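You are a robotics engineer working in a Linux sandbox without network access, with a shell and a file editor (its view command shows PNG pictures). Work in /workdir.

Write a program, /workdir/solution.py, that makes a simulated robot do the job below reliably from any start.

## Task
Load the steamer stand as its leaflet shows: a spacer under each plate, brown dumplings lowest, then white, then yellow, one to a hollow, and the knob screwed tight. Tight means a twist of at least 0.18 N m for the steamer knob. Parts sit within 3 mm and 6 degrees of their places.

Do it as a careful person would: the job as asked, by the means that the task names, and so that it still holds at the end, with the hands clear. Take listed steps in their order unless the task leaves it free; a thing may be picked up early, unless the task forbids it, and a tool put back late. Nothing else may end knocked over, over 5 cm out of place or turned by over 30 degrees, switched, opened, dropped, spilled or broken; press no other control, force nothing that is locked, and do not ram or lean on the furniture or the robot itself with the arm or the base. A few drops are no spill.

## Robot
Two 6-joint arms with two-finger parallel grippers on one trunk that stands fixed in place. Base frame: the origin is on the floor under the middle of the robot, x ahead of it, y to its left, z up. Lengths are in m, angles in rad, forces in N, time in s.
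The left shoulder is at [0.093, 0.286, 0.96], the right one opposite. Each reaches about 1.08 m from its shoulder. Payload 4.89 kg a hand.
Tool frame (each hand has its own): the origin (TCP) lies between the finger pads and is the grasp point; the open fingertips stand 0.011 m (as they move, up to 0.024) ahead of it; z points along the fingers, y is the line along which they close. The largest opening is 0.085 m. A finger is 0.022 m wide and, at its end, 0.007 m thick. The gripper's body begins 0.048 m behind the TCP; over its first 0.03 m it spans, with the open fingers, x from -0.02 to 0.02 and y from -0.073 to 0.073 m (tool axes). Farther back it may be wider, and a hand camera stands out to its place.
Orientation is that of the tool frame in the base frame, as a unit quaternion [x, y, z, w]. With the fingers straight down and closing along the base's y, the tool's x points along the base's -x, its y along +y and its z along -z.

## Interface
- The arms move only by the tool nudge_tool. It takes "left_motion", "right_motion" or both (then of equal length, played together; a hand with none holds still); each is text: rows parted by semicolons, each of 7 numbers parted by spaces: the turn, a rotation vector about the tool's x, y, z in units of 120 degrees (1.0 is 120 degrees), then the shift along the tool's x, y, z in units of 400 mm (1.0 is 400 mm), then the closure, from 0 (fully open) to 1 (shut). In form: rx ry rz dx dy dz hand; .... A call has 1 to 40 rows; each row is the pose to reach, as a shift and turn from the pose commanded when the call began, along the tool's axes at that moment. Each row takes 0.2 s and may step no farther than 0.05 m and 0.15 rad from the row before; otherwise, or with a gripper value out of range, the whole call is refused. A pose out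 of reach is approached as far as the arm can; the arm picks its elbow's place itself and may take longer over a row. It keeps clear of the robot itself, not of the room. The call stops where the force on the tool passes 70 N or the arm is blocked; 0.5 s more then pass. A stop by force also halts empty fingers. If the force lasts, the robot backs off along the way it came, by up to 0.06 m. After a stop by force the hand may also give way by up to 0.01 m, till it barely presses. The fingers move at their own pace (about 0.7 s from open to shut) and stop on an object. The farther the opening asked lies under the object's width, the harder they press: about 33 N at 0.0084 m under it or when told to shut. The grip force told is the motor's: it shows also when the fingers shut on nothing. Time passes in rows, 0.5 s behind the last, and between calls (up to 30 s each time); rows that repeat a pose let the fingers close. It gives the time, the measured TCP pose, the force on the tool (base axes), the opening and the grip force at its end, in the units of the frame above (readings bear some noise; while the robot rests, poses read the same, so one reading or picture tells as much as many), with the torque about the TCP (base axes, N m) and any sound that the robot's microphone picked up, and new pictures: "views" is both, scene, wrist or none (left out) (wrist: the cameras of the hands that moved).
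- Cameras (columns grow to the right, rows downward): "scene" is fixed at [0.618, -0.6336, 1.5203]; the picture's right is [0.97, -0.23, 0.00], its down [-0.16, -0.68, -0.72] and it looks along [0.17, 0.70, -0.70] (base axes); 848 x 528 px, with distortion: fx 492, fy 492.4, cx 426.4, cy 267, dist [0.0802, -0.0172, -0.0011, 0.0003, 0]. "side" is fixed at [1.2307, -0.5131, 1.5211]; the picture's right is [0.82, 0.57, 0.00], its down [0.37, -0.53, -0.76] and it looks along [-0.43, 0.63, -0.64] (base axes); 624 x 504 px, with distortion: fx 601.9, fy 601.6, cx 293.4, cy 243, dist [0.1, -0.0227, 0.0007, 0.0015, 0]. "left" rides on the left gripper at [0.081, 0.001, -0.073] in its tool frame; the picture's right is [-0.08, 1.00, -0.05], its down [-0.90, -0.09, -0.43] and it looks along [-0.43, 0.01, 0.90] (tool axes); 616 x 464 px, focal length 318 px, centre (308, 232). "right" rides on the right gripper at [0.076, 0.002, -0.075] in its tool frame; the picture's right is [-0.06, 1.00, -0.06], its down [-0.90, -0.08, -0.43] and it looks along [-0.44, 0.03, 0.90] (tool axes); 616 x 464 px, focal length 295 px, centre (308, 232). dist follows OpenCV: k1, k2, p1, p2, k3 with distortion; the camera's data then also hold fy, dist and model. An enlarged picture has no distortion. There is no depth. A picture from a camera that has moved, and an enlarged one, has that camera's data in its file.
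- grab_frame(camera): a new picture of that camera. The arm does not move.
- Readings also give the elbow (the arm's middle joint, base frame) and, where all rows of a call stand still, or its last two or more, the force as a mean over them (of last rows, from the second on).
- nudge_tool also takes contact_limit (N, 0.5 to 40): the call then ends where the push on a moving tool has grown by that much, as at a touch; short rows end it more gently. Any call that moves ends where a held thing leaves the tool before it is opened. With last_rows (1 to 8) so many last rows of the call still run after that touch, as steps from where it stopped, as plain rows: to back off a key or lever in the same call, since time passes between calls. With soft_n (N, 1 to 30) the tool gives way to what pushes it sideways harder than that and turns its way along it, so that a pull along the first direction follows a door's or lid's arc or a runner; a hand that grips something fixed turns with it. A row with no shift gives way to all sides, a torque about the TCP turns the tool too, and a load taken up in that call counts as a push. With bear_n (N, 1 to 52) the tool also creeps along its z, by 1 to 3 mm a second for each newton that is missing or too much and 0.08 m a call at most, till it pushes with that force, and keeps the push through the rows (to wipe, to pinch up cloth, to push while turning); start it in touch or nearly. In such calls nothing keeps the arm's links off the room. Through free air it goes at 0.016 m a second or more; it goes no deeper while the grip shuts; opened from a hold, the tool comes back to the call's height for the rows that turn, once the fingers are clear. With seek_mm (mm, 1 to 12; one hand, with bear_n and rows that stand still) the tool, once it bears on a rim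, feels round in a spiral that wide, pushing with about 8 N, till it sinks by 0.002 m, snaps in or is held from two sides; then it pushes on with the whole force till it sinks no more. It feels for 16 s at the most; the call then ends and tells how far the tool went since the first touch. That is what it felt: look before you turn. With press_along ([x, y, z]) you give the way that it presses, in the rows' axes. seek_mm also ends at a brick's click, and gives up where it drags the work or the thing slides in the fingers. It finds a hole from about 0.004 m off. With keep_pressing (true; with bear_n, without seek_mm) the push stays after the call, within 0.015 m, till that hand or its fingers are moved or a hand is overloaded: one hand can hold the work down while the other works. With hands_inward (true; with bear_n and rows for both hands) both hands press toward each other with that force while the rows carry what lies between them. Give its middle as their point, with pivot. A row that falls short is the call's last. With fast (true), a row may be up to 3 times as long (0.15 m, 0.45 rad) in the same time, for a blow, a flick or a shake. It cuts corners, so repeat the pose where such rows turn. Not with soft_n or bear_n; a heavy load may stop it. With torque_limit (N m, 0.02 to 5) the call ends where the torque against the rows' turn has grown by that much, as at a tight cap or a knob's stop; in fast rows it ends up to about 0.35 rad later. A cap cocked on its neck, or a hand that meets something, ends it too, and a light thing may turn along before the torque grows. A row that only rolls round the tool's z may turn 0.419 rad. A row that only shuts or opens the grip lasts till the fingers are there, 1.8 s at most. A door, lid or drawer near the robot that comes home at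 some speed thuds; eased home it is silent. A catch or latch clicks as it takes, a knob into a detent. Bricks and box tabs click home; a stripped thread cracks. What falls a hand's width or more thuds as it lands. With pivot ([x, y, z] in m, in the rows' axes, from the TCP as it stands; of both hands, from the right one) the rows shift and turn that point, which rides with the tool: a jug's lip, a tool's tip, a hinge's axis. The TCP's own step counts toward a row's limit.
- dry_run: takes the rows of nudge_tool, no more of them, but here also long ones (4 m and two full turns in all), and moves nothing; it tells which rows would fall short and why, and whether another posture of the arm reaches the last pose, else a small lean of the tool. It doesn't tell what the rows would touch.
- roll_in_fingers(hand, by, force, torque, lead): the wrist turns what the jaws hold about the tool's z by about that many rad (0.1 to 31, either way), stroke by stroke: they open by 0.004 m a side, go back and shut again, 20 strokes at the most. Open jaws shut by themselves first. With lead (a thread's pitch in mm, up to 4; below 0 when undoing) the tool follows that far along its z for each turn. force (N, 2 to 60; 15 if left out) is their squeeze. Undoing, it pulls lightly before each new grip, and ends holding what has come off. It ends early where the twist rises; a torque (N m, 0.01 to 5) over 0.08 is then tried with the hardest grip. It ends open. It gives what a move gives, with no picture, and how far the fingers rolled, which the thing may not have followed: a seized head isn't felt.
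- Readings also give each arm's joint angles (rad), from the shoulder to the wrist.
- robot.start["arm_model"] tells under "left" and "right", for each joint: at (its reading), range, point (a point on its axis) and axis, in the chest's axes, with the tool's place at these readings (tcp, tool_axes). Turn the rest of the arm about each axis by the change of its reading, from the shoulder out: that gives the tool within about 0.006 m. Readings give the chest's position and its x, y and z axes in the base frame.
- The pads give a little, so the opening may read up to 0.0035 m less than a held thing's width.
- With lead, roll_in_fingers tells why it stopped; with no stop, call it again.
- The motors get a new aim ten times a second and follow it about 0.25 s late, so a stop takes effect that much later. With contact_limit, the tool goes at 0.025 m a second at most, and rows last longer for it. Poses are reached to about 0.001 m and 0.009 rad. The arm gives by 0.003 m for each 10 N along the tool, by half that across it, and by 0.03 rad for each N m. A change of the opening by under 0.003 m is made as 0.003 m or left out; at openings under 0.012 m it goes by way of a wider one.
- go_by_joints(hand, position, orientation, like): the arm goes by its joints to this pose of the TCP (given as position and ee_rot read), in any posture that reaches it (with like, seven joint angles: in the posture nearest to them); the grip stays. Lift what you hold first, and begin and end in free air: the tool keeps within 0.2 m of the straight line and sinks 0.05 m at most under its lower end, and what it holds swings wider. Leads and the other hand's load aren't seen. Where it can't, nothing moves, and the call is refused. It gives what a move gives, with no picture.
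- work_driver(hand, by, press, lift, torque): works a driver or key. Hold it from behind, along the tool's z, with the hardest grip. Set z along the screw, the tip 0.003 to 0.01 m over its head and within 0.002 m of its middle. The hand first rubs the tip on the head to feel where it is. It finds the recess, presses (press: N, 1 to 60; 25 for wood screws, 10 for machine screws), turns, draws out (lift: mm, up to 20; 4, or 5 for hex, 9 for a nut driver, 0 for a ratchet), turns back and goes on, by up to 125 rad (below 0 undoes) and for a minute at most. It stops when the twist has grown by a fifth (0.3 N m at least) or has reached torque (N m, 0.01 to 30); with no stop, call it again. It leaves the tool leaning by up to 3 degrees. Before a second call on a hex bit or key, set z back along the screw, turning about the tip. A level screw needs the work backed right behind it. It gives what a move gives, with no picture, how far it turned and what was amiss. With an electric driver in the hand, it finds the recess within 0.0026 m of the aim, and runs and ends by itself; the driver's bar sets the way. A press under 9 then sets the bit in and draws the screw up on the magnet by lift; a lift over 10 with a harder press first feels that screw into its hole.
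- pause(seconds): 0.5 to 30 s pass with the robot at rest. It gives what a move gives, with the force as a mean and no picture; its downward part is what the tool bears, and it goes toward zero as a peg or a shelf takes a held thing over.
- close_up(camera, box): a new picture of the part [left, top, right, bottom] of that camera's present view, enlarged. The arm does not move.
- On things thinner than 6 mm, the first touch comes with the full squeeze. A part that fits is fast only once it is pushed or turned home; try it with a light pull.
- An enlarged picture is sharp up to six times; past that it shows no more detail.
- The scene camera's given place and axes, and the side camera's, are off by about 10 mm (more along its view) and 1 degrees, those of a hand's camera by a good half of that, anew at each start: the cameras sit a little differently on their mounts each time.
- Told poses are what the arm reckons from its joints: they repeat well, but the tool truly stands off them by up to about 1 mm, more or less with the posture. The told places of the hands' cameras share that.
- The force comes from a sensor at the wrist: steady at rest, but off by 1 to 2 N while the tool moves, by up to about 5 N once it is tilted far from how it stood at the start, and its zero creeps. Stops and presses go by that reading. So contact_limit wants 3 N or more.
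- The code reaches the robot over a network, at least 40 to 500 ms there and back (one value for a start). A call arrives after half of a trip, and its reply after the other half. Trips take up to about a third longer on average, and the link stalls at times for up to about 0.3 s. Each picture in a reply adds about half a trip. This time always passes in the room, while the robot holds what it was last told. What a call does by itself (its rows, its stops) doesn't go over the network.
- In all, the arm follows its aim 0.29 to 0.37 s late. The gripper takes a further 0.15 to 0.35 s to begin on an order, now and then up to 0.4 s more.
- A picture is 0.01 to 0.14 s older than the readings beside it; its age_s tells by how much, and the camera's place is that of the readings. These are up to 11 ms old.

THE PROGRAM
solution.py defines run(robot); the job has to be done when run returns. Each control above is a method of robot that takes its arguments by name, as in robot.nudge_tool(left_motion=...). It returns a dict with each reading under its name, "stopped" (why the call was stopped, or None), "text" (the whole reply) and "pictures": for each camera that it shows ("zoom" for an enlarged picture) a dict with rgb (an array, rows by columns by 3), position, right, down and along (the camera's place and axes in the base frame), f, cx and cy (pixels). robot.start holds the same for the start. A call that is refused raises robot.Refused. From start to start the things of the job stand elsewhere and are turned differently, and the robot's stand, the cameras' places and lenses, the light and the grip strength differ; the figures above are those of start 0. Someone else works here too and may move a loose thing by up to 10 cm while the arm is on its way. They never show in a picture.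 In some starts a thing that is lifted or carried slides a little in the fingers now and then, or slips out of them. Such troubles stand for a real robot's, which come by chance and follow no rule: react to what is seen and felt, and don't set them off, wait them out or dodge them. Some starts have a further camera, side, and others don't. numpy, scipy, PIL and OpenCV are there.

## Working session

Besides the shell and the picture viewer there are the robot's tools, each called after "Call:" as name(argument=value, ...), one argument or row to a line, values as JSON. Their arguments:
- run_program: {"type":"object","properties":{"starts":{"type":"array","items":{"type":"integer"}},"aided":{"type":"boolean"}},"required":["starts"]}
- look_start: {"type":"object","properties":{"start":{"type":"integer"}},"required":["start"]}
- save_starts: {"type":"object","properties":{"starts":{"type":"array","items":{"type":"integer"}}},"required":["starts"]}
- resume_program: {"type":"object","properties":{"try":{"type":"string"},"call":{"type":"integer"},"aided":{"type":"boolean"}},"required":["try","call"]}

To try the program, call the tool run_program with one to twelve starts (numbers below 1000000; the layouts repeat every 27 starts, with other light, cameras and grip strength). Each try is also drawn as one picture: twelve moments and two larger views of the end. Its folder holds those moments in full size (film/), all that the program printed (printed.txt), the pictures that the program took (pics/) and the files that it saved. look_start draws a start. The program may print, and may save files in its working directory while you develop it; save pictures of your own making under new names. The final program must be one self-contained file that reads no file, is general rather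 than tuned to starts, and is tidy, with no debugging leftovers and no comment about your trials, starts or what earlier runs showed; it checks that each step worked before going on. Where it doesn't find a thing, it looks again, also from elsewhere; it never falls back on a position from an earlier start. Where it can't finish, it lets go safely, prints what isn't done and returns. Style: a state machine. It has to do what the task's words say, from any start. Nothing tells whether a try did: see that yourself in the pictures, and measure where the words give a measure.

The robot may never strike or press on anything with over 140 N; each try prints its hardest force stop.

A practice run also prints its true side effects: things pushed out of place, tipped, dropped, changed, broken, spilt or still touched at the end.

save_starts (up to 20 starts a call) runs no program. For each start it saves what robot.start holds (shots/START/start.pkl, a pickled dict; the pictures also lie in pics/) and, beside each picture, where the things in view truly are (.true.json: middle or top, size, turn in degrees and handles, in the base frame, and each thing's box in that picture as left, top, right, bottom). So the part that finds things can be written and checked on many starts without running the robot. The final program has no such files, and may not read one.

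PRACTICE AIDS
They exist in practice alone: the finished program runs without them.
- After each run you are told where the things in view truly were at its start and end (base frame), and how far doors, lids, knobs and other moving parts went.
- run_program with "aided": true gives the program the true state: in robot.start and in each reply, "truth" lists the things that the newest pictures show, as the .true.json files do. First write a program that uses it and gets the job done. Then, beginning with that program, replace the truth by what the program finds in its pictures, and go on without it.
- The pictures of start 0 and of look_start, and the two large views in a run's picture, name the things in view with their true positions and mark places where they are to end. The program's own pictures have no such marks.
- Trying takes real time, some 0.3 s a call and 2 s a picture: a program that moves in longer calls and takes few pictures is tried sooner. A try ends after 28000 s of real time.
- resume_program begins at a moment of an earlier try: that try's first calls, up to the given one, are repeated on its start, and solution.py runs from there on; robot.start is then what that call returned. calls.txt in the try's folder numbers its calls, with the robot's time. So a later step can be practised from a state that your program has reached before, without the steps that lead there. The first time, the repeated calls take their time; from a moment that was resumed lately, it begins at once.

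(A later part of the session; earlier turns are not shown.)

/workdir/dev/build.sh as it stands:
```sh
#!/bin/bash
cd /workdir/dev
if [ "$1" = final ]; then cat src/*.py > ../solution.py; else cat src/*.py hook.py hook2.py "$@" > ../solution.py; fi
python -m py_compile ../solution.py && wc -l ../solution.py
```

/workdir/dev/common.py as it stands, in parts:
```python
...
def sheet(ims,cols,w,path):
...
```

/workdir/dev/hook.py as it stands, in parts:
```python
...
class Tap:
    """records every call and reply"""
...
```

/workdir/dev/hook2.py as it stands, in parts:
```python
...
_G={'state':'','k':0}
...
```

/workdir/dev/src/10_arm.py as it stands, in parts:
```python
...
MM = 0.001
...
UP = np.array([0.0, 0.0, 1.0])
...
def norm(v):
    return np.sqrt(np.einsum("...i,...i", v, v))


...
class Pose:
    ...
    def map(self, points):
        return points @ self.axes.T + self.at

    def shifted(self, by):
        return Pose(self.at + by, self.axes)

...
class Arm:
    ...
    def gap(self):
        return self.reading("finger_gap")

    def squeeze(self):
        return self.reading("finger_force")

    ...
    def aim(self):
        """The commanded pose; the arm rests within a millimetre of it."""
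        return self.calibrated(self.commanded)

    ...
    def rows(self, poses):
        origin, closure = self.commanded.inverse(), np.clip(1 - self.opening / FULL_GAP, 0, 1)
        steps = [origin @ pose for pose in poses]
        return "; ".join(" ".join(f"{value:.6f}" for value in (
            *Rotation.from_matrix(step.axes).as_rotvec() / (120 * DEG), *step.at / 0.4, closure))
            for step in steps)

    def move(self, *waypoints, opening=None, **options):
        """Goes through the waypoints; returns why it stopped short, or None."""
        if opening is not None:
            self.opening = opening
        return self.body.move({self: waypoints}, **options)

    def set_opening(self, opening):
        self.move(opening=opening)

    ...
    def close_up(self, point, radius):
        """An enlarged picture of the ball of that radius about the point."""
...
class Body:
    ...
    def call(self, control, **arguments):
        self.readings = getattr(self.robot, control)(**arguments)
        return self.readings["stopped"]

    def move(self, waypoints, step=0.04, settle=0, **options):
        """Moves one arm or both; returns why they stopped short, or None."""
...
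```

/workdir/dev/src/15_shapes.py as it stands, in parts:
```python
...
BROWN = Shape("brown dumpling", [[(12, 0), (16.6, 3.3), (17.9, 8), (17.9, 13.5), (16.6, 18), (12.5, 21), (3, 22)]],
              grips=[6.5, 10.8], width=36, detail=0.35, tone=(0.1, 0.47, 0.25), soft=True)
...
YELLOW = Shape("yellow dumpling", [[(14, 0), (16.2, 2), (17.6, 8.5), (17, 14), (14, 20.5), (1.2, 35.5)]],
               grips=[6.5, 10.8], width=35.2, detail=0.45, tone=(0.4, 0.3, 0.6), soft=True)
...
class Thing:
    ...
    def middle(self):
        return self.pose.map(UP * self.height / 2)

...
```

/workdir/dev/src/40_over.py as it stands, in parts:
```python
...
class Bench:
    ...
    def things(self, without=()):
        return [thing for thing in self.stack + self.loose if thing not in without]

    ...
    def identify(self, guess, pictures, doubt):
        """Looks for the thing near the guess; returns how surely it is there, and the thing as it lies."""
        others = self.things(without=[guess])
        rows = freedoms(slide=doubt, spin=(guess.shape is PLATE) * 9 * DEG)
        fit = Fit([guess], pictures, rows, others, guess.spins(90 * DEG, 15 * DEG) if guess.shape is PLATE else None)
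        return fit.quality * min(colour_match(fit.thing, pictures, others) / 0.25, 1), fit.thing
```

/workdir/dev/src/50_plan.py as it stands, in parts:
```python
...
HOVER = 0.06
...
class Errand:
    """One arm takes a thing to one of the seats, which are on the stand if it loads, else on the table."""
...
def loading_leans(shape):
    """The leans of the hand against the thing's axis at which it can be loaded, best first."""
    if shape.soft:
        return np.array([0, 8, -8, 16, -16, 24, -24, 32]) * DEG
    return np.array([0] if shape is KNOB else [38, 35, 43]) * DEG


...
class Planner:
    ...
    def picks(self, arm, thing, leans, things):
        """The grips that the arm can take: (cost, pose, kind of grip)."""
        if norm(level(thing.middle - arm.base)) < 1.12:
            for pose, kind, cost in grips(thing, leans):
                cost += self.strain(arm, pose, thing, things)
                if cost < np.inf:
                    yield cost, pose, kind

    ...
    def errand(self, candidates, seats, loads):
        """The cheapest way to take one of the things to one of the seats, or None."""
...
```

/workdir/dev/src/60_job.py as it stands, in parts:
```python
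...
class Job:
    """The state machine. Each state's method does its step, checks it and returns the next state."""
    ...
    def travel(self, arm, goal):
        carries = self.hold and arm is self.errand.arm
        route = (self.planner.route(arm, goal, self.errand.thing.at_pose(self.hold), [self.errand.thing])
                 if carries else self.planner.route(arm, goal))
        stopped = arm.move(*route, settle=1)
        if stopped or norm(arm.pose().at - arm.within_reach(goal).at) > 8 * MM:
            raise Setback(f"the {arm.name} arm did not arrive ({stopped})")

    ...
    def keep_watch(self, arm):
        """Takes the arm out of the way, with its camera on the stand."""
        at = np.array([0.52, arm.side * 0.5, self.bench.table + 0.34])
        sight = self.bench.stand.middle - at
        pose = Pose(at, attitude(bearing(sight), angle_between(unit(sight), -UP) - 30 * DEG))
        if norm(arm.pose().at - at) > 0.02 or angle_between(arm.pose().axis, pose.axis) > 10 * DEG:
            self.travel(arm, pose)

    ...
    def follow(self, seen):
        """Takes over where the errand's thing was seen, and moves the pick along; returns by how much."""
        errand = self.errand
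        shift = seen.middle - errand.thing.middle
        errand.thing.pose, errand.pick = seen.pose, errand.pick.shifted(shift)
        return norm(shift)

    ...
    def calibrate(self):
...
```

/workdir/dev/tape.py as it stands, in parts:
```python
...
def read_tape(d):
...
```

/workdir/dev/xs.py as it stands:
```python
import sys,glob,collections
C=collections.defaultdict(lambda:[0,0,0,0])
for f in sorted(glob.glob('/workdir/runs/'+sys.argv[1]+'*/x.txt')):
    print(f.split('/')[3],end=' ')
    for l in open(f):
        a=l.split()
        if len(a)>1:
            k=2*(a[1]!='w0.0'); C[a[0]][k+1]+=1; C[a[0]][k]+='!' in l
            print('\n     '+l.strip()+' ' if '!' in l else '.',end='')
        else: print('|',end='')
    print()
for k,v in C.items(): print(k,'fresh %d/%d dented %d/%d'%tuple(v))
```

```bash
cd /workdir/dev; python xs.py 015; python - <<'EOF'
import glob,collections,re,numpy as np
for f in sorted(glob.glob('/workdir/runs/015*/x.txt')):
    C=collections.defaultdict(list)
    for l in open(f):
        if ':' in l and '!' not in l: C[l.split()[0]]+=[tuple(map(float,x)) for x in re.findall(r'(-?[\d.]+):([\d.]+)',l)]
    print(' '.join('%s[%.1f %.1f-%.1f-%.1f]'%(k,np.mean(v,0)[0],*np.percentile(np.array(v)[:,1],[0,50,100])) for k,v in C.items()))
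EOF
```

```text
015_start15 ...
     b1.2 w0.0 1.0:0.1! 0.6:0.3 0.6:0.3 
     b1.7 w0.0 0.6:0.3 1.4:0.0! 0.6:1.9 .
     b1.2 w0.0 1.0:0.1! 0.6:0.5 0.6:0.7 
     b1.7 w0.0 1.4:0.1! 1.0:0.2 1.0:0.8 
     b2.2 w0.0 1.4:0.5! 1.4:0.6 1.4:0.5 ...
     b1.2 w0.0 1.0:0.0! 0.6:0.8 0.6:0.3 
     b1.7 w0.0 -0.7:0.1 1.4:1.1! 1.4:0.5 ........
     b3.3 w0.0 -6.7:0.1! 2.4:1.4 2.4:1.8 .|
     b1.2 w0.0 1.4:0.0! 1.0:0.9 1.0:1.1 ....
     b2.2 w0.0 1.7:1.1 1.7:0.7 1.7:0.4! ..
     b2.2 w0.0 1.7:1.3 2.0:1.2 2.0:1.2! ....
     b1.7 w0.0 1.7:0.1! 1.4:0.3 1.4:0.2 ...
     b2.7 w0.0 2.0:1.7 2.0:0.3 2.0:1.7! 
     b2.7 w0.0 2.0:0.2! 2.0:0.1 2.0:0.5 
     b2.7 w0.0 2.0:0.1! 2.0:0.9 2.0:0.3 
     b3.3 w0.0 2.4:1.2 2.4:0.7 2.4:0.8! .
     b3.3 w0.0 2.8:1.2 2.8:1.2 2.8:1.3! 
     b3.3 w0.0 2.8:1.6! 2.8:1.3 2.8:1.1 |....
     b1.7 w0.0 1.4:0.0! 0.6:0.8 0.6:1.5 ......
     b2.2 w0.0 -7.4:0.1 1.4:0.9! 1.7:0.8 ....
     b2.7 w0.0 2.0:0.2! 2.0:0.7 1.7:0.8 ..
     b2.7 w0.0 0.0:1.4! 2.0:1.6 2.0:0.4 ..
     b3.3 w0.0 3.5:2.3 3.5:1.4 3.5:1.5! .|
     b1.2 w0.0 1.0:0.1! 0.6:0.5 0.6:0.4 ...
     b1.7 w0.0 1.4:0.4! 1.4:0.6 1.4:0.1 ..
     b1.7 w0.0 1.4:0.4! 0.6:0.9 1.0:0.6 
     b2.2 w0.0 -3.5:1.9! 1.7:1.0 2.0:1.4 .........
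     b2.7 w0.0 2.4:1.5 2.4:1.4 2.4:1.4! 
     b2.7 w0.0 1.7:1.3! 2.0:0.9 2.0:0.2 .
     b3.3 w0.0 2.8:1.4 2.8:1.2 2.8:1.6! ..|.....|
     y1.2 w0.0 0.7:0.0! 0.3:0.2 0.3:0.2 
     y1.7 w0.0 -7.0:1.7! 1.0:1.2 1.0:0.9 .
     y2.7 w0.0 2.1:2.2 -6.7:0.1! 1.0:3.1 .|
015_start17 .
     b1.7 w0.0 1.5:0.2! 1.2:0.8 1.2:0.2 ...
     b2.2 w0.0 2.0:0.0! 1.5:0.0 1.5:0.1 .........
     b2.7 w0.0 2.3:0.0! 2.0:0.4 2.0:0.4 ......
     b3.3 w0.0 -4.1:1.0! 3.1:0.7 3.1:0.3 .|..
     b2.2 w0.0 2.6:0.1! 2.3:0.7 2.3:1.3 ....................
     b3.3 w0.0 3.1:0.1! 3.1:0.0 2.6:0.8 |.....
     b2.2 w0.0 2.0:0.9 2.0:0.9 2.0:0.7! ..........
     b2.7 w0.0 2.3:1.2 2.3:1.7 2.3:1.6! ..
     b2.7 w0.0 2.3:0.0! 2.0:1.2 2.0:1.2 .
     b3.3 w0.0 3.1:0.0! 2.6:1.3 2.6:0.6 ..|..
     b2.2 w0.0 2.3:0.0! 2.0:0.3 2.0:0.6 ...................
     b3.3 w0.0 3.4:0.0! 3.1:0.1 3.1:0.0 .|.....|..
     y2.2 w0.0 1.8:0.2! 1.5:0.2 1.5:0.3 ..|
015_start2 .
     b1.7 w0.0 0.5:2.7! 1.9:0.6 1.9:1.4 
     b2.2 w0.0 -7.3:1.2! 2.2:0.7 2.2:0.7! ..
     b2.2 w0.0 2.5:0.1! 2.2:0.8 2.2:0.1 ..................|........
     b2.2 w0.0 2.2:1.4 2.2:1.0 2.2:0.9! ..
     b2.2 w0.0 2.5:0.1 2.5:0.6 2.5:0.9! .....
     b2.7 w0.0 1.4:5.5! 2.5:2.0 2.5:1.0 ...
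     b3.3 w0.0 1.9:0.1! 1.9:0.2 2.2:0.0 ..|.................
     b2.7 w0.0 2.2:1.4 2.2:1.0 2.2:1.0! 
     b2.7 w0.0 1.9:0.1! 2.5:0.1 2.5:1.2 ....
     b3.3 w0.0 3.0:0.0! 3.0:0.1 3.0:0.1 |..
     b2.2 w0.0 2.2:1.0 2.2:0.4 2.2:0.9! .....
     b2.2 w0.0 2.2:0.9 2.2:0.6 2.2:0.4! .....
     b2.2 w0.0 2.2:0.9 2.2:1.0 2.2:0.9! 
     b2.7 w0.0 0.2:1.9! 3.0:0.0! 3.0:0.0 ........|.....|
b1.2 fresh 5/60 dented 0/0
b1.7 fresh 9/60 dented 0/0
b2.2 fresh 16/60 dented 0/0
b2.7 fresh 14/60 dented 0/0
b3.3 fresh 12/48 dented 0/0
w1.2 fresh 0/2 dented 0/0
w1.7 fresh 0/2 dented 0/0
w2.2 fresh 0/2 dented 0/0
w2.7 fresh 0/2 dented 0/0
w3.3 fresh 0/2 dented 0/0
y1.2 fresh 1/3 dented 0/0
y1.7 fresh 1/3 dented 0/0
y2.2 fresh 1/3 dented 0/0
y2.7 fresh 1/3 dented 0/0
y3.3 fresh 0/3 dented 0/0
b1.2[0.6 0.0-0.6-1.5] b1.7[1.3 0.3-0.9-1.7] b2.2[1.7 0.0-1.0-1.8] b2.7[2.3 0.4-1.3-2.1] b3.3[2.7 0.9-1.6-2.3] w1.2[0.9 0.0-0.3-0.5] w1.7[1.6 0.3-0.5-0.8] w2.2[1.9 0.7-1.0-1.2] w2.7[2.3 1.2-1.2-1.5] w3.3[2.6 1.6-1.6-2.1] y2.2[1.3 1.1-1.4-1.6] y3.3[2.6 2.0-2.4-3.6]
b1.2[0.9 0.0-0.2-1.5] b2.2[2.1 0.0-0.7-2.3] b1.7[1.5 0.0-0.5-1.5] b2.7[2.4 0.0-0.9-1.6] b3.3[3.1 0.0-0.7-1.7] w1.2[1.0 0.0-0.1-0.1] w1.7[1.7 0.3-0.4-0.5] w2.2[1.3 0.3-0.4-0.5] w2.7[2.2 0.0-0.4-0.5] w3.3[3.0 1.0-1.0-1.2] y1.2[1.2 0.0-0.5-0.6] y1.7[1.5 1.0-1.2-1.7] y2.7[2.3 1.0-1.3-1.4] y3.3[2.6 1.7-1.7-1.9]
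b1.2[1.0 0.0-0.7-1.7] b1.7[1.7 0.0-0.7-1.9] b2.2[2.3 0.1-0.7-2.0] b2.7[2.5 0.0-0.7-1.5] b3.3[3.2 0.0-0.2-2.0] y1.2[0.6 0.7-1.1-1.5] y1.7[1.4 0.7-1.3-1.6] y2.2[2.2 1.3-1.6-1.6] y2.7[2.5 1.9-1.9-2.5] y3.3[3.1 1.4-1.8-2.4]
```

```bash
cd /workdir/dev; python - <<'EOF'
from tape import *
for d in ['014_start17','015_start15','014_start2']:
    T=[t for t in read_tape('/workdir/runs/'+d) if 'time_s' in t[3]]; prev=None; A=[];E=[]
    for i,(n,name,kw,r) in enumerate(T[:-2]):
        if 'right_motion' not in kw or n<40: continue
        c=(1-float(kw['right_motion'].split()[-1]))*85.2
        if prev and c<prev-8 and c<40:
            dt=r['time_s']-T[i-1][3]['time_s']; ev=bool(r['stopped']) or bool(T[i+1][3].get('stopped'))
            (E if ev else A).append('%.1f'%dt+('(%+.1f:%.1f%s)'%(r['right_finger_gap']*1e3-c,r['right_finger_force'],' r'+r['stopped'][15] if r['stopped'] else '') if ev else ''))
        prev=c
    import collections
    print(d,sorted(collections.Counter(A).items())); print('   ',' '.join(sorted(E)))
    print('   pic dt',[round(T[i][3]['time_s']-T[i-1][3]['time_s'],2) for i in range(1,14) if T[i][1]=='grab_frame'])
EOF
```

```text
014_start17 [('1.3', 7), ('1.4', 8), ('1.5', 5), ('1.6', 1), ('2.3', 1), ('2.5', 1)]
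    1.1(-2.1:24.0) 1.4(-3.5:23.3) 1.6(+1.2:2.5) 2.0(+9.8:0.9) 2.0(-2.8:0.1) 2.0(-3.5:22.2) 2.1(+0.4:1.1 r1) 2.1(+0.7:1.8 r1) 2.3(-1.6:29.8) 2.4(+1.1:5.7) 2.5(+4.2:14.3 r1)
   pic dt []
015_start15 [('1.3', 3), ('1.4', 14), ('1.5', 42), ('1.6', 5), ('1.7', 8), ('1.8', 1), ('1.9', 2), ('2.1', 2), ('2.2', 1), ('2.3', 1), ('2.4', 1)]
    1.8(+0.2:0.1 r2) 1.9(+0.2:0.1 r2) 1.9(+0.2:0.1 r2) 1.9(+5.7:1.9 r2) 1.9(+8.7:1.7 r2) 2.0(+0.2:0.0 r2) 2.0(+0.3:0.0 r2) 2.0(+0.3:0.1 r2) 2.0(+0.3:0.4 r2) 2.0(+0.5:0.0 r2) 2.0(+0.5:1.6 r2) 2.0(+0.7:0.1 r2) 2.0(+0.8:0.5 r2) 2.0(+10.0:0.1 r2) 2.0(+2.7:1.4 r2) 2.0(-0.0:0.1 r2) 2.0(-0.2:0.0 r2) 2.1(+0.3:0.4 r2) 2.1(+1.0:1.3 r2) 2.2(+0.7:0.2 r2) 2.2(+1.1:0.3) 2.2(+2.4:0.1) 2.2(+9.6:0.1) 2.3(+0.6:2.2) 2.4(+0.7:0.2 r2)
   pic dt []
014_start2 [('1.3', 3), ('1.4', 3), ('1.5', 4)]
    1.3(+0.8:1.6) 1.4(+1.3:2.3) 2.0(-4.3:19.7 r1) 2.3(+0.5:1.9 r1) 2.4(+0.8:2.9 r1) 2.6(+10.0:0.1 r1)
   pic dt []
```

```bash
cd /workdir/dev; cat > x1.py <<'EOF'

def run(robot):
    _G['tap']=Tap(robot); _G['fits']=open('fits.pkl','wb'); J=Job(_G['tap']); J.calibrate(); B=J.bench; arm=J.body.right; J.keep_watch(J.body.left)
    out=open('x.txt','w')
    print(list(robot.dry_run(right_motion=arm.rows([arm.commanded]))),file=out)
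    for t in [t for t in B.loose if t.shape is BROWN]:
        P=sorted(J.planner.picks(arm,t,loading_leans(t.shape),B.things([t])),key=lambda p:p[0])
        if not P: continue
        J.errand=Errand(arm,t,P[0][1],[],False); J.travel(arm,J.errand.pick.shifted(HOVER*UP)); arm.set_opening(t.width+0.01)
        q,seen=B.identify(t,[arm.close_up(t.middle,0.035)],8*MM)
        if q<0.5: continue
        J.follow(seen); pick=J.errand.pick; arm.move(pick,step=0.02,settle=1); w=t.width
        for k in range(4):
            s=arm.move(pick.shifted(UP*0.0012*(1-k%2)),opening=w-3.3*MM); R=['%.1f:%.1f%s'%((w-arm.gap())*1e3,arm.squeeze(),'!'*bool(s))]; t0=J.body.readings['time_s']
            ps=[arm.close_up(t.middle,0.03) for _ in range(10)]
            s=arm.move(); R.append('%.1f:%.1f%s'%((w-arm.gap())*1e3,arm.squeeze(),'!'*bool(s)))
            print(ps[0].n,R,J.body.readings['time_s']-t0,file=out); out.flush()
            cv2.imwrite('s%03d.jpg'%ps[0].n,np.vstack([p.rgb[240:262,:,::-1] for p in ps]))
            arm.set_opening(t.width+0.01)
        arm.move(arm.aim().shifted(HOVER*UP))
EOF
./build.sh x1.py
```

```text
1633 ../solution.py
```

Call:
run_program(
  starts=[15],
)

```text
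start 15: the program ran to its end; ended at 166 s after 263 calls; force stops 0; side effects: none; picture: runs/016_start15/film.png
truly, at the start (base frame, m): steamer stand middle [0.934, 0.034, 0.842], turned 108.0 degrees; spacer tube middle [0.644, -0.183, 0.76], turned -10.0 degrees; steamer plate middle [0.741, 0.174, 0.763], turned -31.0 degrees; jaggery dumpling middle [0.779, -0.21, 0.763], turned -62.0 degrees; jaggery dumpling middle [0.871, -0.368, 0.763], turned 148.0 degrees; jaggery dumpling middle [0.852, -0.187, 0.763], turned 93.0 degrees; jaggery dumpling middle [0.805, -0.307, 0.763], turned 9.0 degrees; spacer tube middle [0.887, -0.081, 0.76], turned 153.0 degrees; steamer plate middle [0.718, 0.354, 0.763], turned -43.0 degrees; rice dumpling middle [0.922, -0.141, 0.768], turned -36.0 degrees; rice dumpling middle [0.856, -0.25, 0.768], turned -28.0 degrees; rice dumpling middle [0.785, -0.26, 0.768], turned -24.0 degrees; rice dumpling middle [0.803, -0.353, 0.768], turned -105.0 degrees; spacer tube middle [1.092, -0.262, 0.76], turned -27.0 degrees; steamer plate middle [0.878, 0.275, 0.763], turned -28.0 degrees; saffron dumpling middle [0.864, -0.307, 0.77], turned -19.0 degrees
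truly, at the end (base frame, m): steamer stand middle [0.934, 0.034, 0.842], turned 108.0 degrees; spacer tube middle [0.644, -0.183, 0.76], turned -10.0 degrees; steamer plate middle [0.741, 0.174, 0.763], turned -31.0 degrees; jaggery dumpling middle [0.778, -0.21, 0.763], turned -62.0 degrees; jaggery dumpling middle [0.871, -0.368, 0.763], turned 149.0 degrees; jaggery dumpling middle [0.852, -0.187, 0.763], turned 93.0 degrees; jaggery dumpling middle [0.804, -0.306, 0.763], turned 7.0 degrees; spacer tube middle [0.887, -0.081, 0.76], turned 153.0 degrees; steamer plate middle [0.718, 0.354, 0.763], turned -43.0 degrees; rice dumpling middle [0.922, -0.141, 0.768], turned -36.0 degrees; rice dumpling middle [0.856, -0.25, 0.768], turned -28.0 degrees; rice dumpling middle [0.785, -0.26, 0.768], turned -24.0 degrees; rice dumpling middle [0.803, -0.353, 0.768], turned -105.0 degrees; spacer tube middle [1.092, -0.262, 0.76], turned -27.0 degrees; steamer plate middle [0.878, 0.275, 0.763], turned -28.0 degrees; saffron dumpling middle [0.864, -0.307, 0.77], turned -19.0 degrees
```

```bash
cd /workdir/dev; cat ../runs/016*/x.txt; python - <<'EOF'
from tape import *
sheet([cv2.imread(f) for f in sorted(glob.glob('/workdir/runs/016*/s[0-9]*.jpg'))],4,460,'/workdir/pics/a.png')
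EOF
```

```text
['stopped', 'text', 'every row is in reach', 'pictures']
40 ['2.8:6.6', '2.4:1.1'] 1.8999999999999915
53 ['2.4:2.2', '2.4:1.9'] 1.9000000000000057
66 ['2.8:1.7', '2.8:1.8'] 1.9000000000000057
79 ['-0.4:0.0', '2.8:1.8'] 1.8999999999999915
97 ['6.3:13.6', '2.8:1.5'] 1.8999999999999915
110 ['2.8:2.6', '2.8:1.6'] 1.8999999999999915
123 ['2.4:1.1', '2.4:1.4'] 2.0
136 ['2.8:1.8', '2.8:1.4'] 2.0999999999999943
154 ['3.5:2.3', '3.5:1.6'] 1.7999999999999972
167 ['2.4:0.9', '2.4:0.9'] 1.9000000000000057
180 ['2.8:1.6', '2.8:1.7'] 1.8999999999999773
193 ['2.8:1.6', '2.8:1.2'] 1.9000000000000057
211 ['2.4:1.0', '2.4:2.0'] 1.8999999999999773
224 ['7.0:11.6', '2.4:1.1'] 1.9000000000000057
237 ['2.8:1.3', '2.8:1.2'] 1.9000000000000057
250 ['7.3:11.3', '2.4:2.0'] 1.9000000000000057
```

View /workdir/pics/a.png

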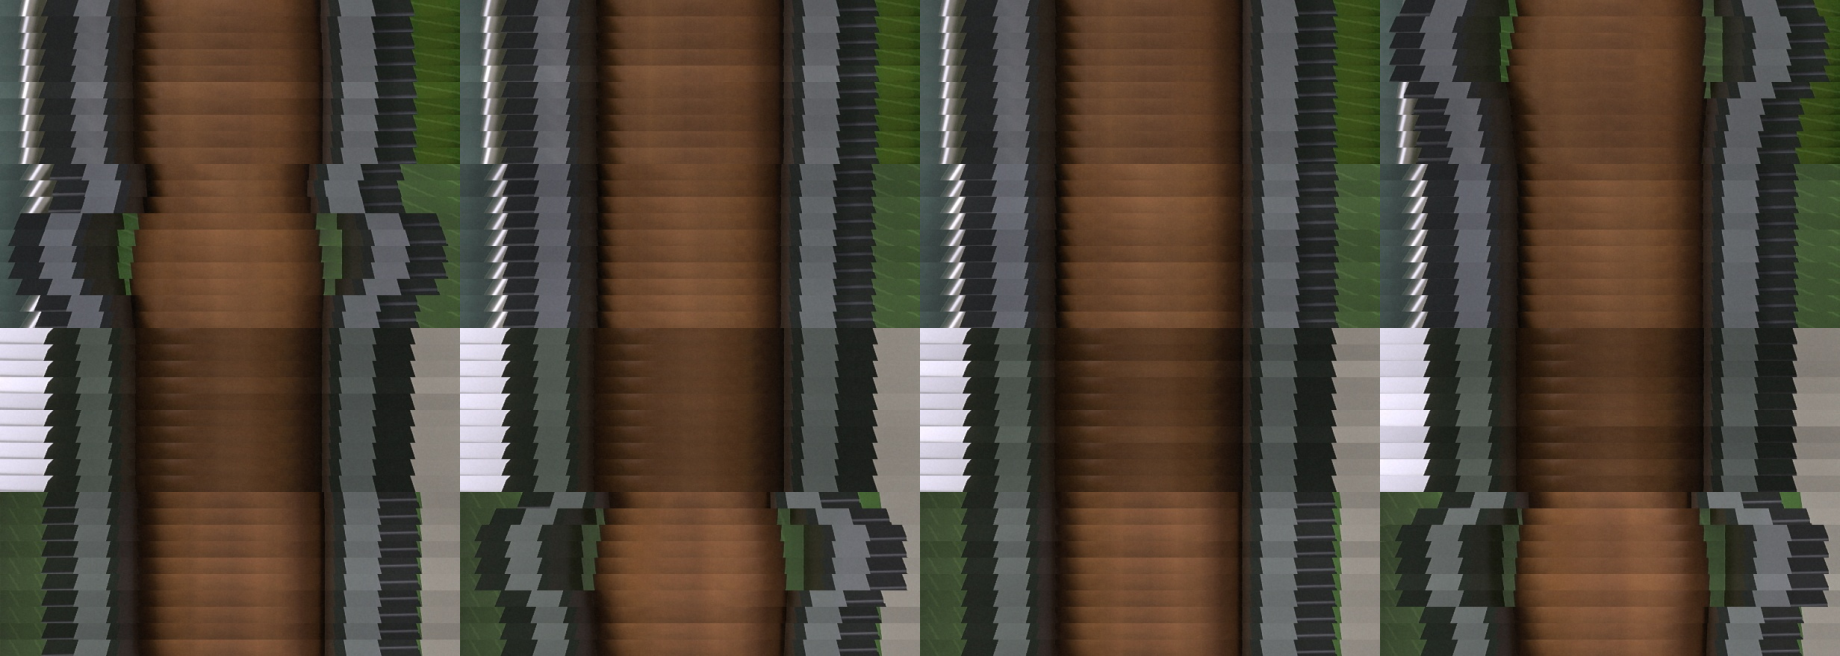

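```bash
cd /workdir/dev; python - <<'EOF'
from tape import *
for d in ['012_start17','012_start15','012_start2']:
    T=[t for t in read_tape('/workdir/runs/'+d) if 'time_s' in t[3]]; prev=None; A=[]
    for i,(n,name,kw,r) in enumerate(T[:-2]):
        if 'right_motion' not in kw or n<40: continue
        c=(1-float(kw['right_motion'].split()[-1]))*85.2
        if prev and c<prev-8 and 10<c<40: A.append('%.1f(%.1f %+.1f:%.1f%s)'%(r['time_s']-T[i-1][3]['time_s'],c,r['right_finger_gap']*1e3-c,r['right_finger_force'],'' if T[i-1][0]==n-1 else ' p'))
        prev=c
    print(d,*A)
EOF
cat > x1.py <<'EOF'

def run(robot):
    _G['tap']=Tap(robot); _G['fits']=open('fits.pkl','wb'); J=Job(_G['tap']); J.calibrate(); B=J.bench; arm=J.body.right; J.keep_watch(J.body.left)
    out=open('x.txt','w')
    for t in [t for t in B.loose if t.shape is BROWN]+[t for t in B.loose if t.shape is YELLOW][:2]:
        P=sorted(J.planner.picks(arm,t,loading_leans(t.shape),B.things([t])),key=lambda p:p[0])
        if not P: continue
        J.errand=Errand(arm,t,P[0][1],[],False); J.travel(arm,J.errand.pick.shifted(HOVER*UP)); arm.set_opening(t.width+0.01)
        q,seen=B.identify(t,[arm.close_up(t.middle,0.035)],8*MM)
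        if q<0.5: continue
        J.follow(seen); pick=J.errand.pick; arm.move(pick,step=0.02,settle=1); w=t.width
        for sq in [0.2,0.6,1.0,1.4]*(3 if t.shape is BROWN else 2):
            R=[]
            def do(*p,o,**k):
                t0=J.body.readings['time_s']; s=arm.move(*p,opening=w-o*MM,**k); R.append('%.1f:%.1f%s'%((w-arm.gap())*1e3,arm.squeeze(),'!'*bool(s)))
            do(o=sq,settle=1); do(pick.shifted(0.005*UP),o=sq,step=2*MM,settle=1); arm.close_up(t.middle,0.03)
            z=min((x['centre'] for x in _G['tap'].truth),key=lambda c:norm(c-t.middle)); up=(z[2]-t.middle[2])*1e3 if norm(z-t.middle)<0.02 else 99; R.append('up%.0f'%up)
            if up>2.5: do(o=sq+3.1,settle=1); do(o=sq+3.1,settle=2); arm.move(pick.shifted(0.002*UP))
            arm.set_opening(t.width+0.01); arm.move(pick)
            print(t.shape.name[0]+str(sq),'w0.0',' '.join(R),file=out); out.flush()
        print('--',file=out)
        arm.move(arm.aim().shifted(HOVER*UP))
EOF
./build.sh x1.py
```

```text
012_start17 2.0(31.5 -0.4:0.0) 2.4(33.2 -5.2:13.1) 1.8(33.2 +0.4:0.6 p) 1.8(33.2 +1.2:2.5) 1.5(33.2 +0.7:2.2) 2.3(33.2 +0.7:2.2) 1.3(31.5 +0.1:0.0) 1.8(31.1 +1.4:3.0 p) 1.8(31.1 +1.4:3.1 p) 1.7(31.1 +0.8:3.3) 2.1(31.1 +1.4:2.7) 1.3(31.5 +0.4:0.2) 1.5(32.4 +1.5:4.1) 1.8(32.4 +1.2:4.0 p) 1.6(32.4 +1.2:3.7) 1.8(32.4 +1.5:4.0 p)
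012_start15 1.9(29.6 +0.1:0.1) 1.4(29.8 +1.3:2.8) 2.3(29.8 +1.7:4.6) 2.1(29.8 +0.6:3.3) 1.5(29.8 +1.0:2.6) 1.3(29.6 +0.1:0.0) 2.2(27.9 +1.1:3.8 p) 2.6(27.9 +2.9:9.5) 2.4(27.9 +2.2:4.2)
012_start2 2.2(29.9 +0.6:0.0) 2.2(30.3 +0.8:2.5) 2.1(30.3 +0.5:2.8) 2.2(30.3 +4.1:0.2) 1.6(30.3 +0.5:1.8) 1.4(29.9 -0.2:0.0) 1.6(28.3 +1.7:2.6) 1.6(28.3 +1.4:3.4) 2.2(28.3 +0.8:3.1 p) 2.6(28.3 +1.4:2.9) 1.3(29.9 +0.1:0.1)
1635 ../solution.py
```

Call:
run_program(
  starts=[17,15,2],
  aided=true,
)

```text
start 17: the program ran to its end; ended at 624 s after 504 calls; force stops 0; side effects: ds jaggery2 broken; picture: runs/017_start17/film.png
truly, at the start (base frame, m): steamer stand middle [0.853, 0.047, 0.852], turned -168.0 degrees; spacer tube middle [0.674, -0.265, 0.763], turned -105.0 degrees; steamer plate middle [0.719, 0.25, 0.766], turned -54.0 degrees; jaggery dumpling middle [0.805, -0.122, 0.765], turned -112.0 degrees; jaggery dumpling middle [0.774, -0.313, 0.766], turned -29.0 degrees; jaggery dumpling middle [0.841, -0.254, 0.765], turned 51.0 degrees; jaggery dumpling middle [0.908, -0.276, 0.765], turned 177.0 degrees; spacer tube middle [0.98, -0.061, 0.763], turned -9.0 degrees; steamer plate middle [0.715, 0.444, 0.766], turned -44.0 degrees; rice dumpling middle [0.853, -0.109, 0.77], turned 57.0 degrees; rice dumpling middle [0.881, -0.317, 0.77], turned 149.0 degrees; rice dumpling middle [0.775, -0.246, 0.77], turned 0.0 degrees; rice dumpling middle [0.9, -0.17, 0.77], turned 91.0 degrees; spacer tube middle [0.672, -0.176, 0.763], turned -17.0 degrees; steamer plate middle [0.908, 0.339, 0.766], turned -27.0 degrees; saffron dumpling middle [0.781, -0.188, 0.773], turned -70.0 degrees
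truly, at the end (base frame, m): steamer stand middle [0.853, 0.047, 0.852], turned -168.0 degrees; steamer plate middle [0.719, 0.25, 0.766], turned -54.0 degrees; jaggery dumpling middle [0.806, -0.121, 0.766], turned -112.0 degrees; jaggery dumpling middle [0.772, -0.313, 0.766], turned -27.0 degrees; jaggery dumpling middle [0.841, -0.254, 0.766], turned 48.0 degrees; jaggery dumpling middle [0.892, -0.252, 0.766], turned -174.0 degrees; spacer tube middle [0.98, -0.061, 0.763], turned -9.0 degrees; steamer plate middle [0.715, 0.444, 0.766], turned -44.0 degrees; rice dumpling middle [0.853, -0.11, 0.77], turned 57.0 degrees; rice dumpling middle [0.881, -0.318, 0.77], turned 149.0 degrees; rice dumpling middle [0.775, -0.246, 0.77], turned 0.0 degrees; rice dumpling middle [0.899, -0.17, 0.77], turned 91.0 degrees; spacer tube middle [0.672, -0.176, 0.763], turned -17.0 degrees; steamer plate middle [0.908, 0.339, 0.766], turned -27.0 degrees; saffron dumpling middle [0.781, -0.188, 0.773], turned -70.0 degrees; saffron dumpling middle [0.827, -0.32, 0.773], turned 14.0 degrees

start 15: the program ran to its end; ended at 567 s after 477 calls; force stops 0; side effects: none; picture: runs/017_start15/film.png
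truly, at the start (base frame, m): steamer stand middle [0.934, 0.034, 0.842], turned 108.0 degrees; spacer tube middle [0.644, -0.183, 0.76], turned -10.0 degrees; steamer plate middle [0.741, 0.174, 0.763], turned -31.0 degrees; jaggery dumpling middle [0.779, -0.21, 0.763], turned -62.0 degrees; jaggery dumpling middle [0.871, -0.368, 0.763], turned 148.0 degrees; jaggery dumpling middle [0.852, -0.187, 0.763], turned 93.0 degrees; jaggery dumpling middle [0.805, -0.307, 0.763], turned 9.0 degrees; spacer tube middle [0.887, -0.081, 0.76], turned 153.0 degrees; steamer plate middle [0.718, 0.354, 0.763], turned -43.0 degrees; rice dumpling middle [0.922, -0.141, 0.768], turned -36.0 degrees; rice dumpling middle [0.856, -0.25, 0.768], turned -28.0 degrees; rice dumpling middle [0.785, -0.26, 0.768], turned -24.0 degrees; rice dumpling middle [0.803, -0.353, 0.768], turned -105.0 degrees; spacer tube middle [1.092, -0.262, 0.76], turned -27.0 degrees; steamer plate middle [0.878, 0.275, 0.763], turned -28.0 degrees; saffron dumpling middle [0.864, -0.307, 0.77], turned -19.0 degrees
truly, at the end (base frame, m): steamer stand middle [0.934, 0.034, 0.842], turned 108.0 degrees; spacer tube middle [0.644, -0.183, 0.76], turned -10.0 degrees; steamer plate middle [0.741, 0.174, 0.763], turned -31.0 degrees; jaggery dumpling middle [0.779, -0.21, 0.763], turned -57.0 degrees; jaggery dumpling middle [0.87, -0.365, 0.763], turned 151.0 degrees; jaggery dumpling middle [0.852, -0.187, 0.763], turned 99.0 degrees; jaggery dumpling middle [0.804, -0.306, 0.763], turned 3.0 degrees; spacer tube middle [0.887, -0.081, 0.76], turned 153.0 degrees; steamer plate middle [0.718, 0.354, 0.763], turned -43.0 degrees; rice dumpling middle [0.922, -0.141, 0.768], turned -36.0 degrees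; rice dumpling middle [0.856, -0.25, 0.768], turned -28.0 degrees; rice dumpling middle [0.785, -0.26, 0.768], turned -24.0 degrees; rice dumpling middle [0.803, -0.353, 0.768], turned -105.0 degrees; spacer tube middle [1.092, -0.262, 0.76], turned -27.0 degrees; steamer plate middle [0.878, 0.275, 0.763], turned -28.0 degrees; saffron dumpling middle [0.864, -0.307, 0.77], turned -19.0 degrees

start 2: the program ran to its end; ended at 639 s after 516 calls; force stops 0; side effects: none; picture: runs/017_start2/film.png
truly, at the start (base frame, m): steamer stand middle [0.848, 0.023, 0.828], turned 90.0 degrees; spacer tube middle [0.913, -0.114, 0.745], turned -155.0 degrees; steamer plate middle [0.681, 0.131, 0.748], turned 175.0 degrees; jaggery dumpling middle [0.765, -0.184, 0.748], turned 115.0 degrees; jaggery dumpling middle [0.879, -0.186, 0.748], turned -33.0 degrees; jaggery dumpling middle [0.751, -0.378, 0.748], turned 113.0 degrees; jaggery dumpling middle [0.823, -0.213, 0.748], turned 80.0 degrees; spacer tube middle [0.66, -0.388, 0.745], turned -146.0 degrees; steamer plate middle [0.719, 0.38, 0.748], turned -69.0 degrees; rice dumpling middle [0.763, -0.325, 0.753], turned 14.0 degrees; rice dumpling middle [0.821, -0.264, 0.753], turned 158.0 degrees; rice dumpling middle [0.828, -0.311, 0.753], turned -8.0 degrees; rice dumpling middle [0.817, -0.386, 0.753], turned -128.0 degrees; spacer tube middle [0.958, -0.304, 0.745], turned 123.0 degrees; steamer plate middle [0.879, 0.269, 0.748], turned -51.0 degrees; saffron dumpling middle [0.778, -0.243, 0.755], turned 175.0 degrees
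truly, at the end (base frame, m): steamer stand middle [0.848, 0.023, 0.828], turned 90.0 degrees; spacer tube middle [0.913, -0.114, 0.745], turned -155.0 degrees; steamer plate middle [0.681, 0.131, 0.748], turned 175.0 degrees; jaggery dumpling middle [0.764, -0.184, 0.748], turned 114.0 degrees; jaggery dumpling middle [0.88, -0.186, 0.748], turned -36.0 degrees; jaggery dumpling middle [0.752, -0.378, 0.748], turned 111.0 degrees; jaggery dumpling middle [0.823, -0.213, 0.748], turned 78.0 degrees; spacer tube middle [0.66, -0.388, 0.745], turned -146.0 degrees; steamer plate middle [0.719, 0.38, 0.748], turned -69.0 degrees; rice dumpling middle [0.763, -0.325, 0.753], turned 14.0 degrees; rice dumpling middle [0.821, -0.264, 0.753], turned 158.0 degrees; rice dumpling middle [0.828, -0.311, 0.753], turned -8.0 degrees; rice dumpling middle [0.817, -0.386, 0.753], turned -128.0 degrees; spacer tube middle [0.958, -0.304, 0.745], turned 123.0 degrees; steamer plate middle [0.879, 0.269, 0.748], turned -51.0 degrees; saffron dumpling middle [0.78, -0.242, 0.755], turned 170.0 degrees
```

```bash
cd /workdir/dev; python xs.py 017; for f in ../runs/017*/x.txt; do awk '$1!="--"{a[$1]=a[$1]" "substr($5,3)} END{for(k in a) print k":"a[k]}' $f | sort | paste -sd'|'; done
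```

```text
017_start15 
     b0.2 w0.0 0.0:0.4 0.0:0.4 up5 -1.8:1.3! 2.8:1.2 
     b0.6 w0.0 0.0:0.4 0.0:0.4 up5 -6.0:0.1! 3.5:0.5 
     b1.0 w0.0 0.6:0.6 0.6:0.0 up5 3.5:0.0! 3.8:1.0 
     b1.4 w0.0 1.0:0.5 1.0:0.9 up5 -5.6:0.0! 4.2:1.1 ........|
     b0.2 w0.0 -0.4:0.1 -0.4:0.3 up5 2.4:0.0! 2.0:1.1 .....
     b1.0 w0.0 1.4:0.1 1.4:0.1 up4 -5.6:0.6! 3.8:1.4 .....|
     b0.2 w0.0 0.6:0.3 0.6:0.2 up5 -6.3:0.2! 2.8:0.8 ..
     b1.4 w0.0 0.6:0.9 0.6:0.1 up5 -5.0:0.1! 4.2:1.5 ........|
     b0.2 w0.0 -0.4:0.2 -0.4:0.6 up5 -0.4:0.0! 2.8:1.9 .
     b1.0 w0.0 0.6:0.4 0.6:0.7 up5 -6.0:0.1! 3.8:1.3 ....
     b1.4 w0.0 1.4:0.8 1.4:0.6 up5 4.2:0.1! 3.8:1.0 ....|...
     y1.4 w0.0 0.9:0.6! 0.6:0.6 up99 3.0:2.1! 3.7:1.7 .
     y0.6 w0.0 0.2:0.5 0.2:0.8 up99 3.0:1.6! 3.4:0.7 
     y1.0 w0.0 0.6:0.2 0.6:0.0 up99 4.1:0.2! 3.7:0.6 
     y1.4 w0.0 5.8:9.0 0.6:0.2! up99 4.1:0.1 3.0:2.9 |........|
017_start17 ............|..
     b1.0 w0.0 0.6:0.1 0.6:0.4 up4 4.3:0.1! 4.3:0.0 .........|............|............|...
     y1.4 w0.0 2.6:2.2 2.6:2.4 up99 4.3:0.1! 4.0:0.1 ....|........|
017_start2 .......
     b1.4 w0.0 3.0:0.7 3.0:1.2 up5 -5.1:1.5! 4.2:0.7 ....|............|...
     b1.4 w0.0 1.4:2.0 1.4:1.3 up4 4.7:1.7! 4.7:1.5 ..
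     b1.0 w0.0 1.1:1.1 1.1:1.7 up5 -5.4:0.2! 4.2:1.7 .....|...
     b1.4 w0.0 1.1:1.3 1.4:1.0 up4 -5.1:0.0! 4.2:1.1 ........|
     y0.2 w0.0 0.3:0.1 0.3:0.1 up5 2.5:1.7! 3.4:1.0 .......|........|
b0.2 fresh 4/36 dented 0/0
b0.6 fresh 1/36 dented 0/0
b1.0 fresh 5/36 dented 0/0
b1.4 fresh 6/36 dented 0/0
y0.2 fresh 1/12 dented 0/0
y0.6 fresh 1/12 dented 0/0
y1.0 fresh 1/12 dented 0/0
y1.4 fresh 3/12 dented 0/0
b0.2: 5 0 0 5 0 0 5 0 0 5 0 0|b0.6: 5 0 0 0 0 0 0 0 0 5 0 0|b1.0: 5 0 0 0 4 0 4 0 0 5 0 0|b1.4: 5 0 0 6 0 0 5 0 0 5 5 0|y0.2: 99 99 99 99|y0.6: 99 99 99 99|y1.0: 99 99 99 99|y1.4: 99 99 99 99
b0.2: 5 0 4 4 0 0 0 0 0 0 0 0|b0.6: 4 0 0 0 0 0 0 0 5 0 0 4|b1.0: 4 5 6 4 0 0 4 0 4 4 4 4|b1.4: 3 4 4 0 0 0 5 5 4 4 3 4|y0.2: 99 99 99 99|y0.6: 99 99 99 99|y1.0: 99 99 99 99|y1.4: 99 99 99 99
b0.2: 4 -0 -0 -0 -0 -0 -0 5 -0 -0 -0 -0|b0.6: -0 5 -0 5 -0 4 -0 -0 -0 5 5 -0|b1.0: 5 5 5 5 5 5 5 5 4 -0 6 5|b1.4: 5 5 -0 5 -0 5 4 5 5 4 5 5|y0.2: 5 5 99 99|y0.6: 4 4 99 99|y1.0: 4 5 99 99|y1.4: 5 5 99 99
```

```bash
cd /workdir/dev; cat > x2.py <<'EOF'

def run(robot):
    _G['tap']=Tap(robot); _G['fits']=open('fits.pkl','wb'); J=Job(_G['tap']); arm=J.body.right; out=open('x.txt','w')
    def rows(gs):
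        t0=J.body.readings['time_s']; s=J.body.call('nudge_tool',right_motion='; '.join('0 0 0 0 0 0 %.5f'%(1-g/85.2) for g in gs)); arm.opening=gs[-1]*MM
        return '%.1f:%.1f%s(%.1fs)'%(arm.gap()*1e3,arm.squeeze(),'!'*bool(s),J.body.readings['time_s']-t0)
    for end in (46,45,44,43,42,41):
        rows([50]); print('ramp to',end,rows(np.linspace(50,end,20)),rows([end]),file=out)
    rows([50]); rows([40]); print('small steps',*[rows([g]) for g in np.arange(39.6,35,-0.4)],file=out)
    rows([50]); rows([40]); print('small ramps',*[rows(np.linspace(g+1,g,5)) for g in np.arange(39,33,-1)],file=out)
    print('landing',*[rows([46]) and rows([g]) for g in (36,36,36,36,36,36,35.8,35.6,35.4,35.2,35)],file=out)
    print('landing short',*[rows([46]) and rows([g+3.3]) and rows([g]) for g in (36,36,36,36,36,36)],file=out)
    J.calibrate(); B=J.bench; J.keep_watch(J.body.left)
    for t in [t for t in B.loose if t.shape is BROWN][:3]:
        P=sorted(J.planner.picks(arm,t,loading_leans(t.shape),B.things([t])),key=lambda p:p[0])
        if not P: continue
        J.errand=Errand(arm,t,P[0][1],[],False); J.travel(arm,J.errand.pick.shifted(HOVER*UP)); arm.set_opening(t.width+0.01)
        q,seen=B.identify(t,[arm.close_up(t.middle,0.035)],8*MM)
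        J.follow(seen); pick=J.errand.pick; arm.move(pick,step=0.02,settle=1); w=t.width*1e3
        for sq in [2,2,2,2.5,2.5,2.5,3,3,3]:
            print('w %.1f sq'%w,sq,rows([w+4,*np.linspace(w+2,w-sq,16)]),rows([w-sq]*2),file=out); rows([w+10])
        arm.move(arm.aim().shifted(HOVER*UP))
EOF
./build.sh x2.py
```

```text
1635 ../solution.py
```

Call:
run_program(
  starts=[15],
  aided=true,
)

```text
start 15: the program ran to its end; ended at 392 s after 210 calls; force stops 0; side effects: none; picture: runs/018_start15/film.png
truly, at the start (base frame, m): steamer stand middle [0.934, 0.034, 0.842], turned 108.0 degrees; spacer tube middle [0.644, -0.183, 0.76], turned -10.0 degrees; steamer plate middle [0.741, 0.174, 0.763], turned -31.0 degrees; jaggery dumpling middle [0.779, -0.21, 0.763], turned -62.0 degrees; jaggery dumpling middle [0.871, -0.368, 0.763], turned 148.0 degrees; jaggery dumpling middle [0.852, -0.187, 0.763], turned 93.0 degrees; jaggery dumpling middle [0.805, -0.307, 0.763], turned 9.0 degrees; spacer tube middle [0.887, -0.081, 0.76], turned 153.0 degrees; steamer plate middle [0.718, 0.354, 0.763], turned -43.0 degrees; rice dumpling middle [0.922, -0.141, 0.768], turned -36.0 degrees; rice dumpling middle [0.856, -0.25, 0.768], turned -28.0 degrees; rice dumpling middle [0.785, -0.26, 0.768], turned -24.0 degrees; rice dumpling middle [0.803, -0.353, 0.768], turned -105.0 degrees; spacer tube middle [1.092, -0.262, 0.76], turned -27.0 degrees; steamer plate middle [0.878, 0.275, 0.763], turned -28.0 degrees; saffron dumpling middle [0.864, -0.307, 0.77], turned -19.0 degrees
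truly, at the end (base frame, m): steamer stand middle [0.934, 0.034, 0.842], turned 108.0 degrees; spacer tube middle [0.644, -0.183, 0.76], turned -10.0 degrees; steamer plate middle [0.741, 0.174, 0.763], turned -31.0 degrees; jaggery dumpling middle [0.779, -0.21, 0.763], turned -62.0 degrees; jaggery dumpling middle [0.871, -0.368, 0.763], turned 149.0 degrees; jaggery dumpling middle [0.852, -0.187, 0.763], turned 93.0 degrees; jaggery dumpling middle [0.805, -0.307, 0.763], turned 8.0 degrees; spacer tube middle [0.887, -0.081, 0.76], turned 153.0 degrees; steamer plate middle [0.718, 0.354, 0.763], turned -43.0 degrees; rice dumpling middle [0.922, -0.141, 0.768], turned -36.0 degrees; rice dumpling middle [0.856, -0.25, 0.768], turned -28.0 degrees; rice dumpling middle [0.785, -0.26, 0.768], turned -24.0 degrees; rice dumpling middle [0.803, -0.353, 0.768], turned -105.0 degrees; spacer tube middle [1.092, -0.262, 0.76], turned -27.0 degrees; steamer plate middle [0.878, 0.275, 0.763], turned -28.0 degrees; saffron dumpling middle [0.864, -0.307, 0.77], turned -19.0 degrees
```

```bash
cd /workdir/dev; cat ../runs/018*/x.txt
```

```text
ramp to 46 47.3:0.1(4.7s) 47.3:0.1(0.8s)
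ramp to 45 44.4:0.1(4.7s) 44.4:0.0(0.9s)
ramp to 44 44.1:0.0(4.7s) 44.1:0.0(0.9s)
ramp to 43 44.1:0.1(4.6s) 44.1:0.1(0.9s)
ramp to 42 41.3:0.1(5.2s) 41.3:0.1(0.9s)
ramp to 41 41.3:0.0(4.6s) 41.3:0.0(0.9s)
small steps 39.9:0.1(0.9s) 39.9:0.1(0.9s) 39.9:0.1(0.8s) 39.9:0.1(0.9s) 37.1:0.0(1.5s) 37.1:0.0(0.9s) 37.1:0.0(0.9s) 37.1:0.0(0.8s) 37.1:0.0(0.9s) 37.1:0.0(0.9s) 37.1:0.0(0.8s) 33.9:0.1(1.5s)
small ramps 39.9:0.0(1.7s) 39.9:0.1(1.7s) 36.7:0.0(1.6s) 36.7:0.1(1.7s) 36.7:0.0(1.7s) 33.9:0.0(1.6s)
landing 36.0:0.0(1.3s) 36.0:0.2(1.3s) 36.0:0.1(1.3s) 36.0:0.1(1.4s) 36.0:0.1(1.3s) 36.0:0.0(1.3s) 36.0:0.1(1.2s) 36.0:0.1(1.3s) 34.7:0.1(1.4s) 34.7:0.1(1.3s) 34.7:0.1(1.1s)
landing short 36.0:0.0(1.5s) 36.0:0.1(1.5s) 36.0:0.1(1.5s) 36.0:0.1(1.5s) 36.0:0.0(1.5s) 35.7:0.0(1.4s)
w 35.3 sq 2 33.9:1.2(4.5s) 33.9:1.2(1.1s)
w 35.3 sq 2 33.9:0.4(4.2s) 33.9:0.6(1.1s)
w 35.3 sq 2 33.6:0.8(4.4s) 33.6:0.8(1.1s)
w 35.3 sq 2.5 33.9:2.7!(5.0s) 33.6:1.1(1.0s)
w 35.3 sq 2.5 33.3:1.0(5.1s) 33.3:1.1(1.0s)
w 35.3 sq 2.5 33.9:1.1(4.3s) 33.6:1.1(1.0s)
w 35.3 sq 3 33.6:1.7!(4.6s) 33.3:0.9(1.1s)
w 35.3 sq 3 39.9:1.8!(5.3s) 33.3:0.9(1.1s)
w 35.3 sq 3 32.9:0.1!(5.5s) 33.3:1.3(1.1s)
w 35.3 sq 2 33.6:1.4(4.4s) 33.6:1.0(1.1s)
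w 35.3 sq 2 33.9:0.9(4.4s) 33.9:1.2(1.1s)
w 35.3 sq 2 33.6:0.6(4.4s) 33.6:0.5(1.1s)
w 35.3 sq 2.5 33.9:0.9(4.3s) 33.9:0.1(1.0s)
w 35.3 sq 2.5 33.6:1.2(4.5s) 33.6:1.0(1.1s)
w 35.3 sq 2.5 33.6:1.5(4.9s) 33.6:1.6(1.1s)
w 35.3 sq 3 42.3:0.0!(5.9s) 34.3:3.0(1.7s)
w 35.3 sq 3 33.3:0.8!(5.6s) 33.6:1.2(1.0s)
w 35.3 sq 3 33.3:0.6(5.1s) 33.3:1.2(1.1s)
w 35.3 sq 2 33.6:1.2(4.4s) 33.6:1.2(1.1s)
w 35.3 sq 2 33.9:0.9(4.3s) 33.9:0.5(1.0s)
w 35.3 sq 2 33.6:0.8(4.3s) 33.6:0.8(1.0s)
w 35.3 sq 2.5 33.9:0.6(4.5s) 33.9:1.0(1.0s)
w 35.3 sq 2.5 33.6:1.9(4.7s) 33.6:1.6(1.1s)
w 35.3 sq 2.5 33.9:0.6(4.5s) 33.9:0.8(1.1s)
w 35.3 sq 3 42.3:0.6!(4.8s) 33.3:0.9(1.1s)
w 35.3 sq 3 33.6:1.6(4.3s) 33.6:1.0(1.1s)
w 35.3 sq 3 33.6:1.4(5.1s) 33.3:1.0(1.1s)
```

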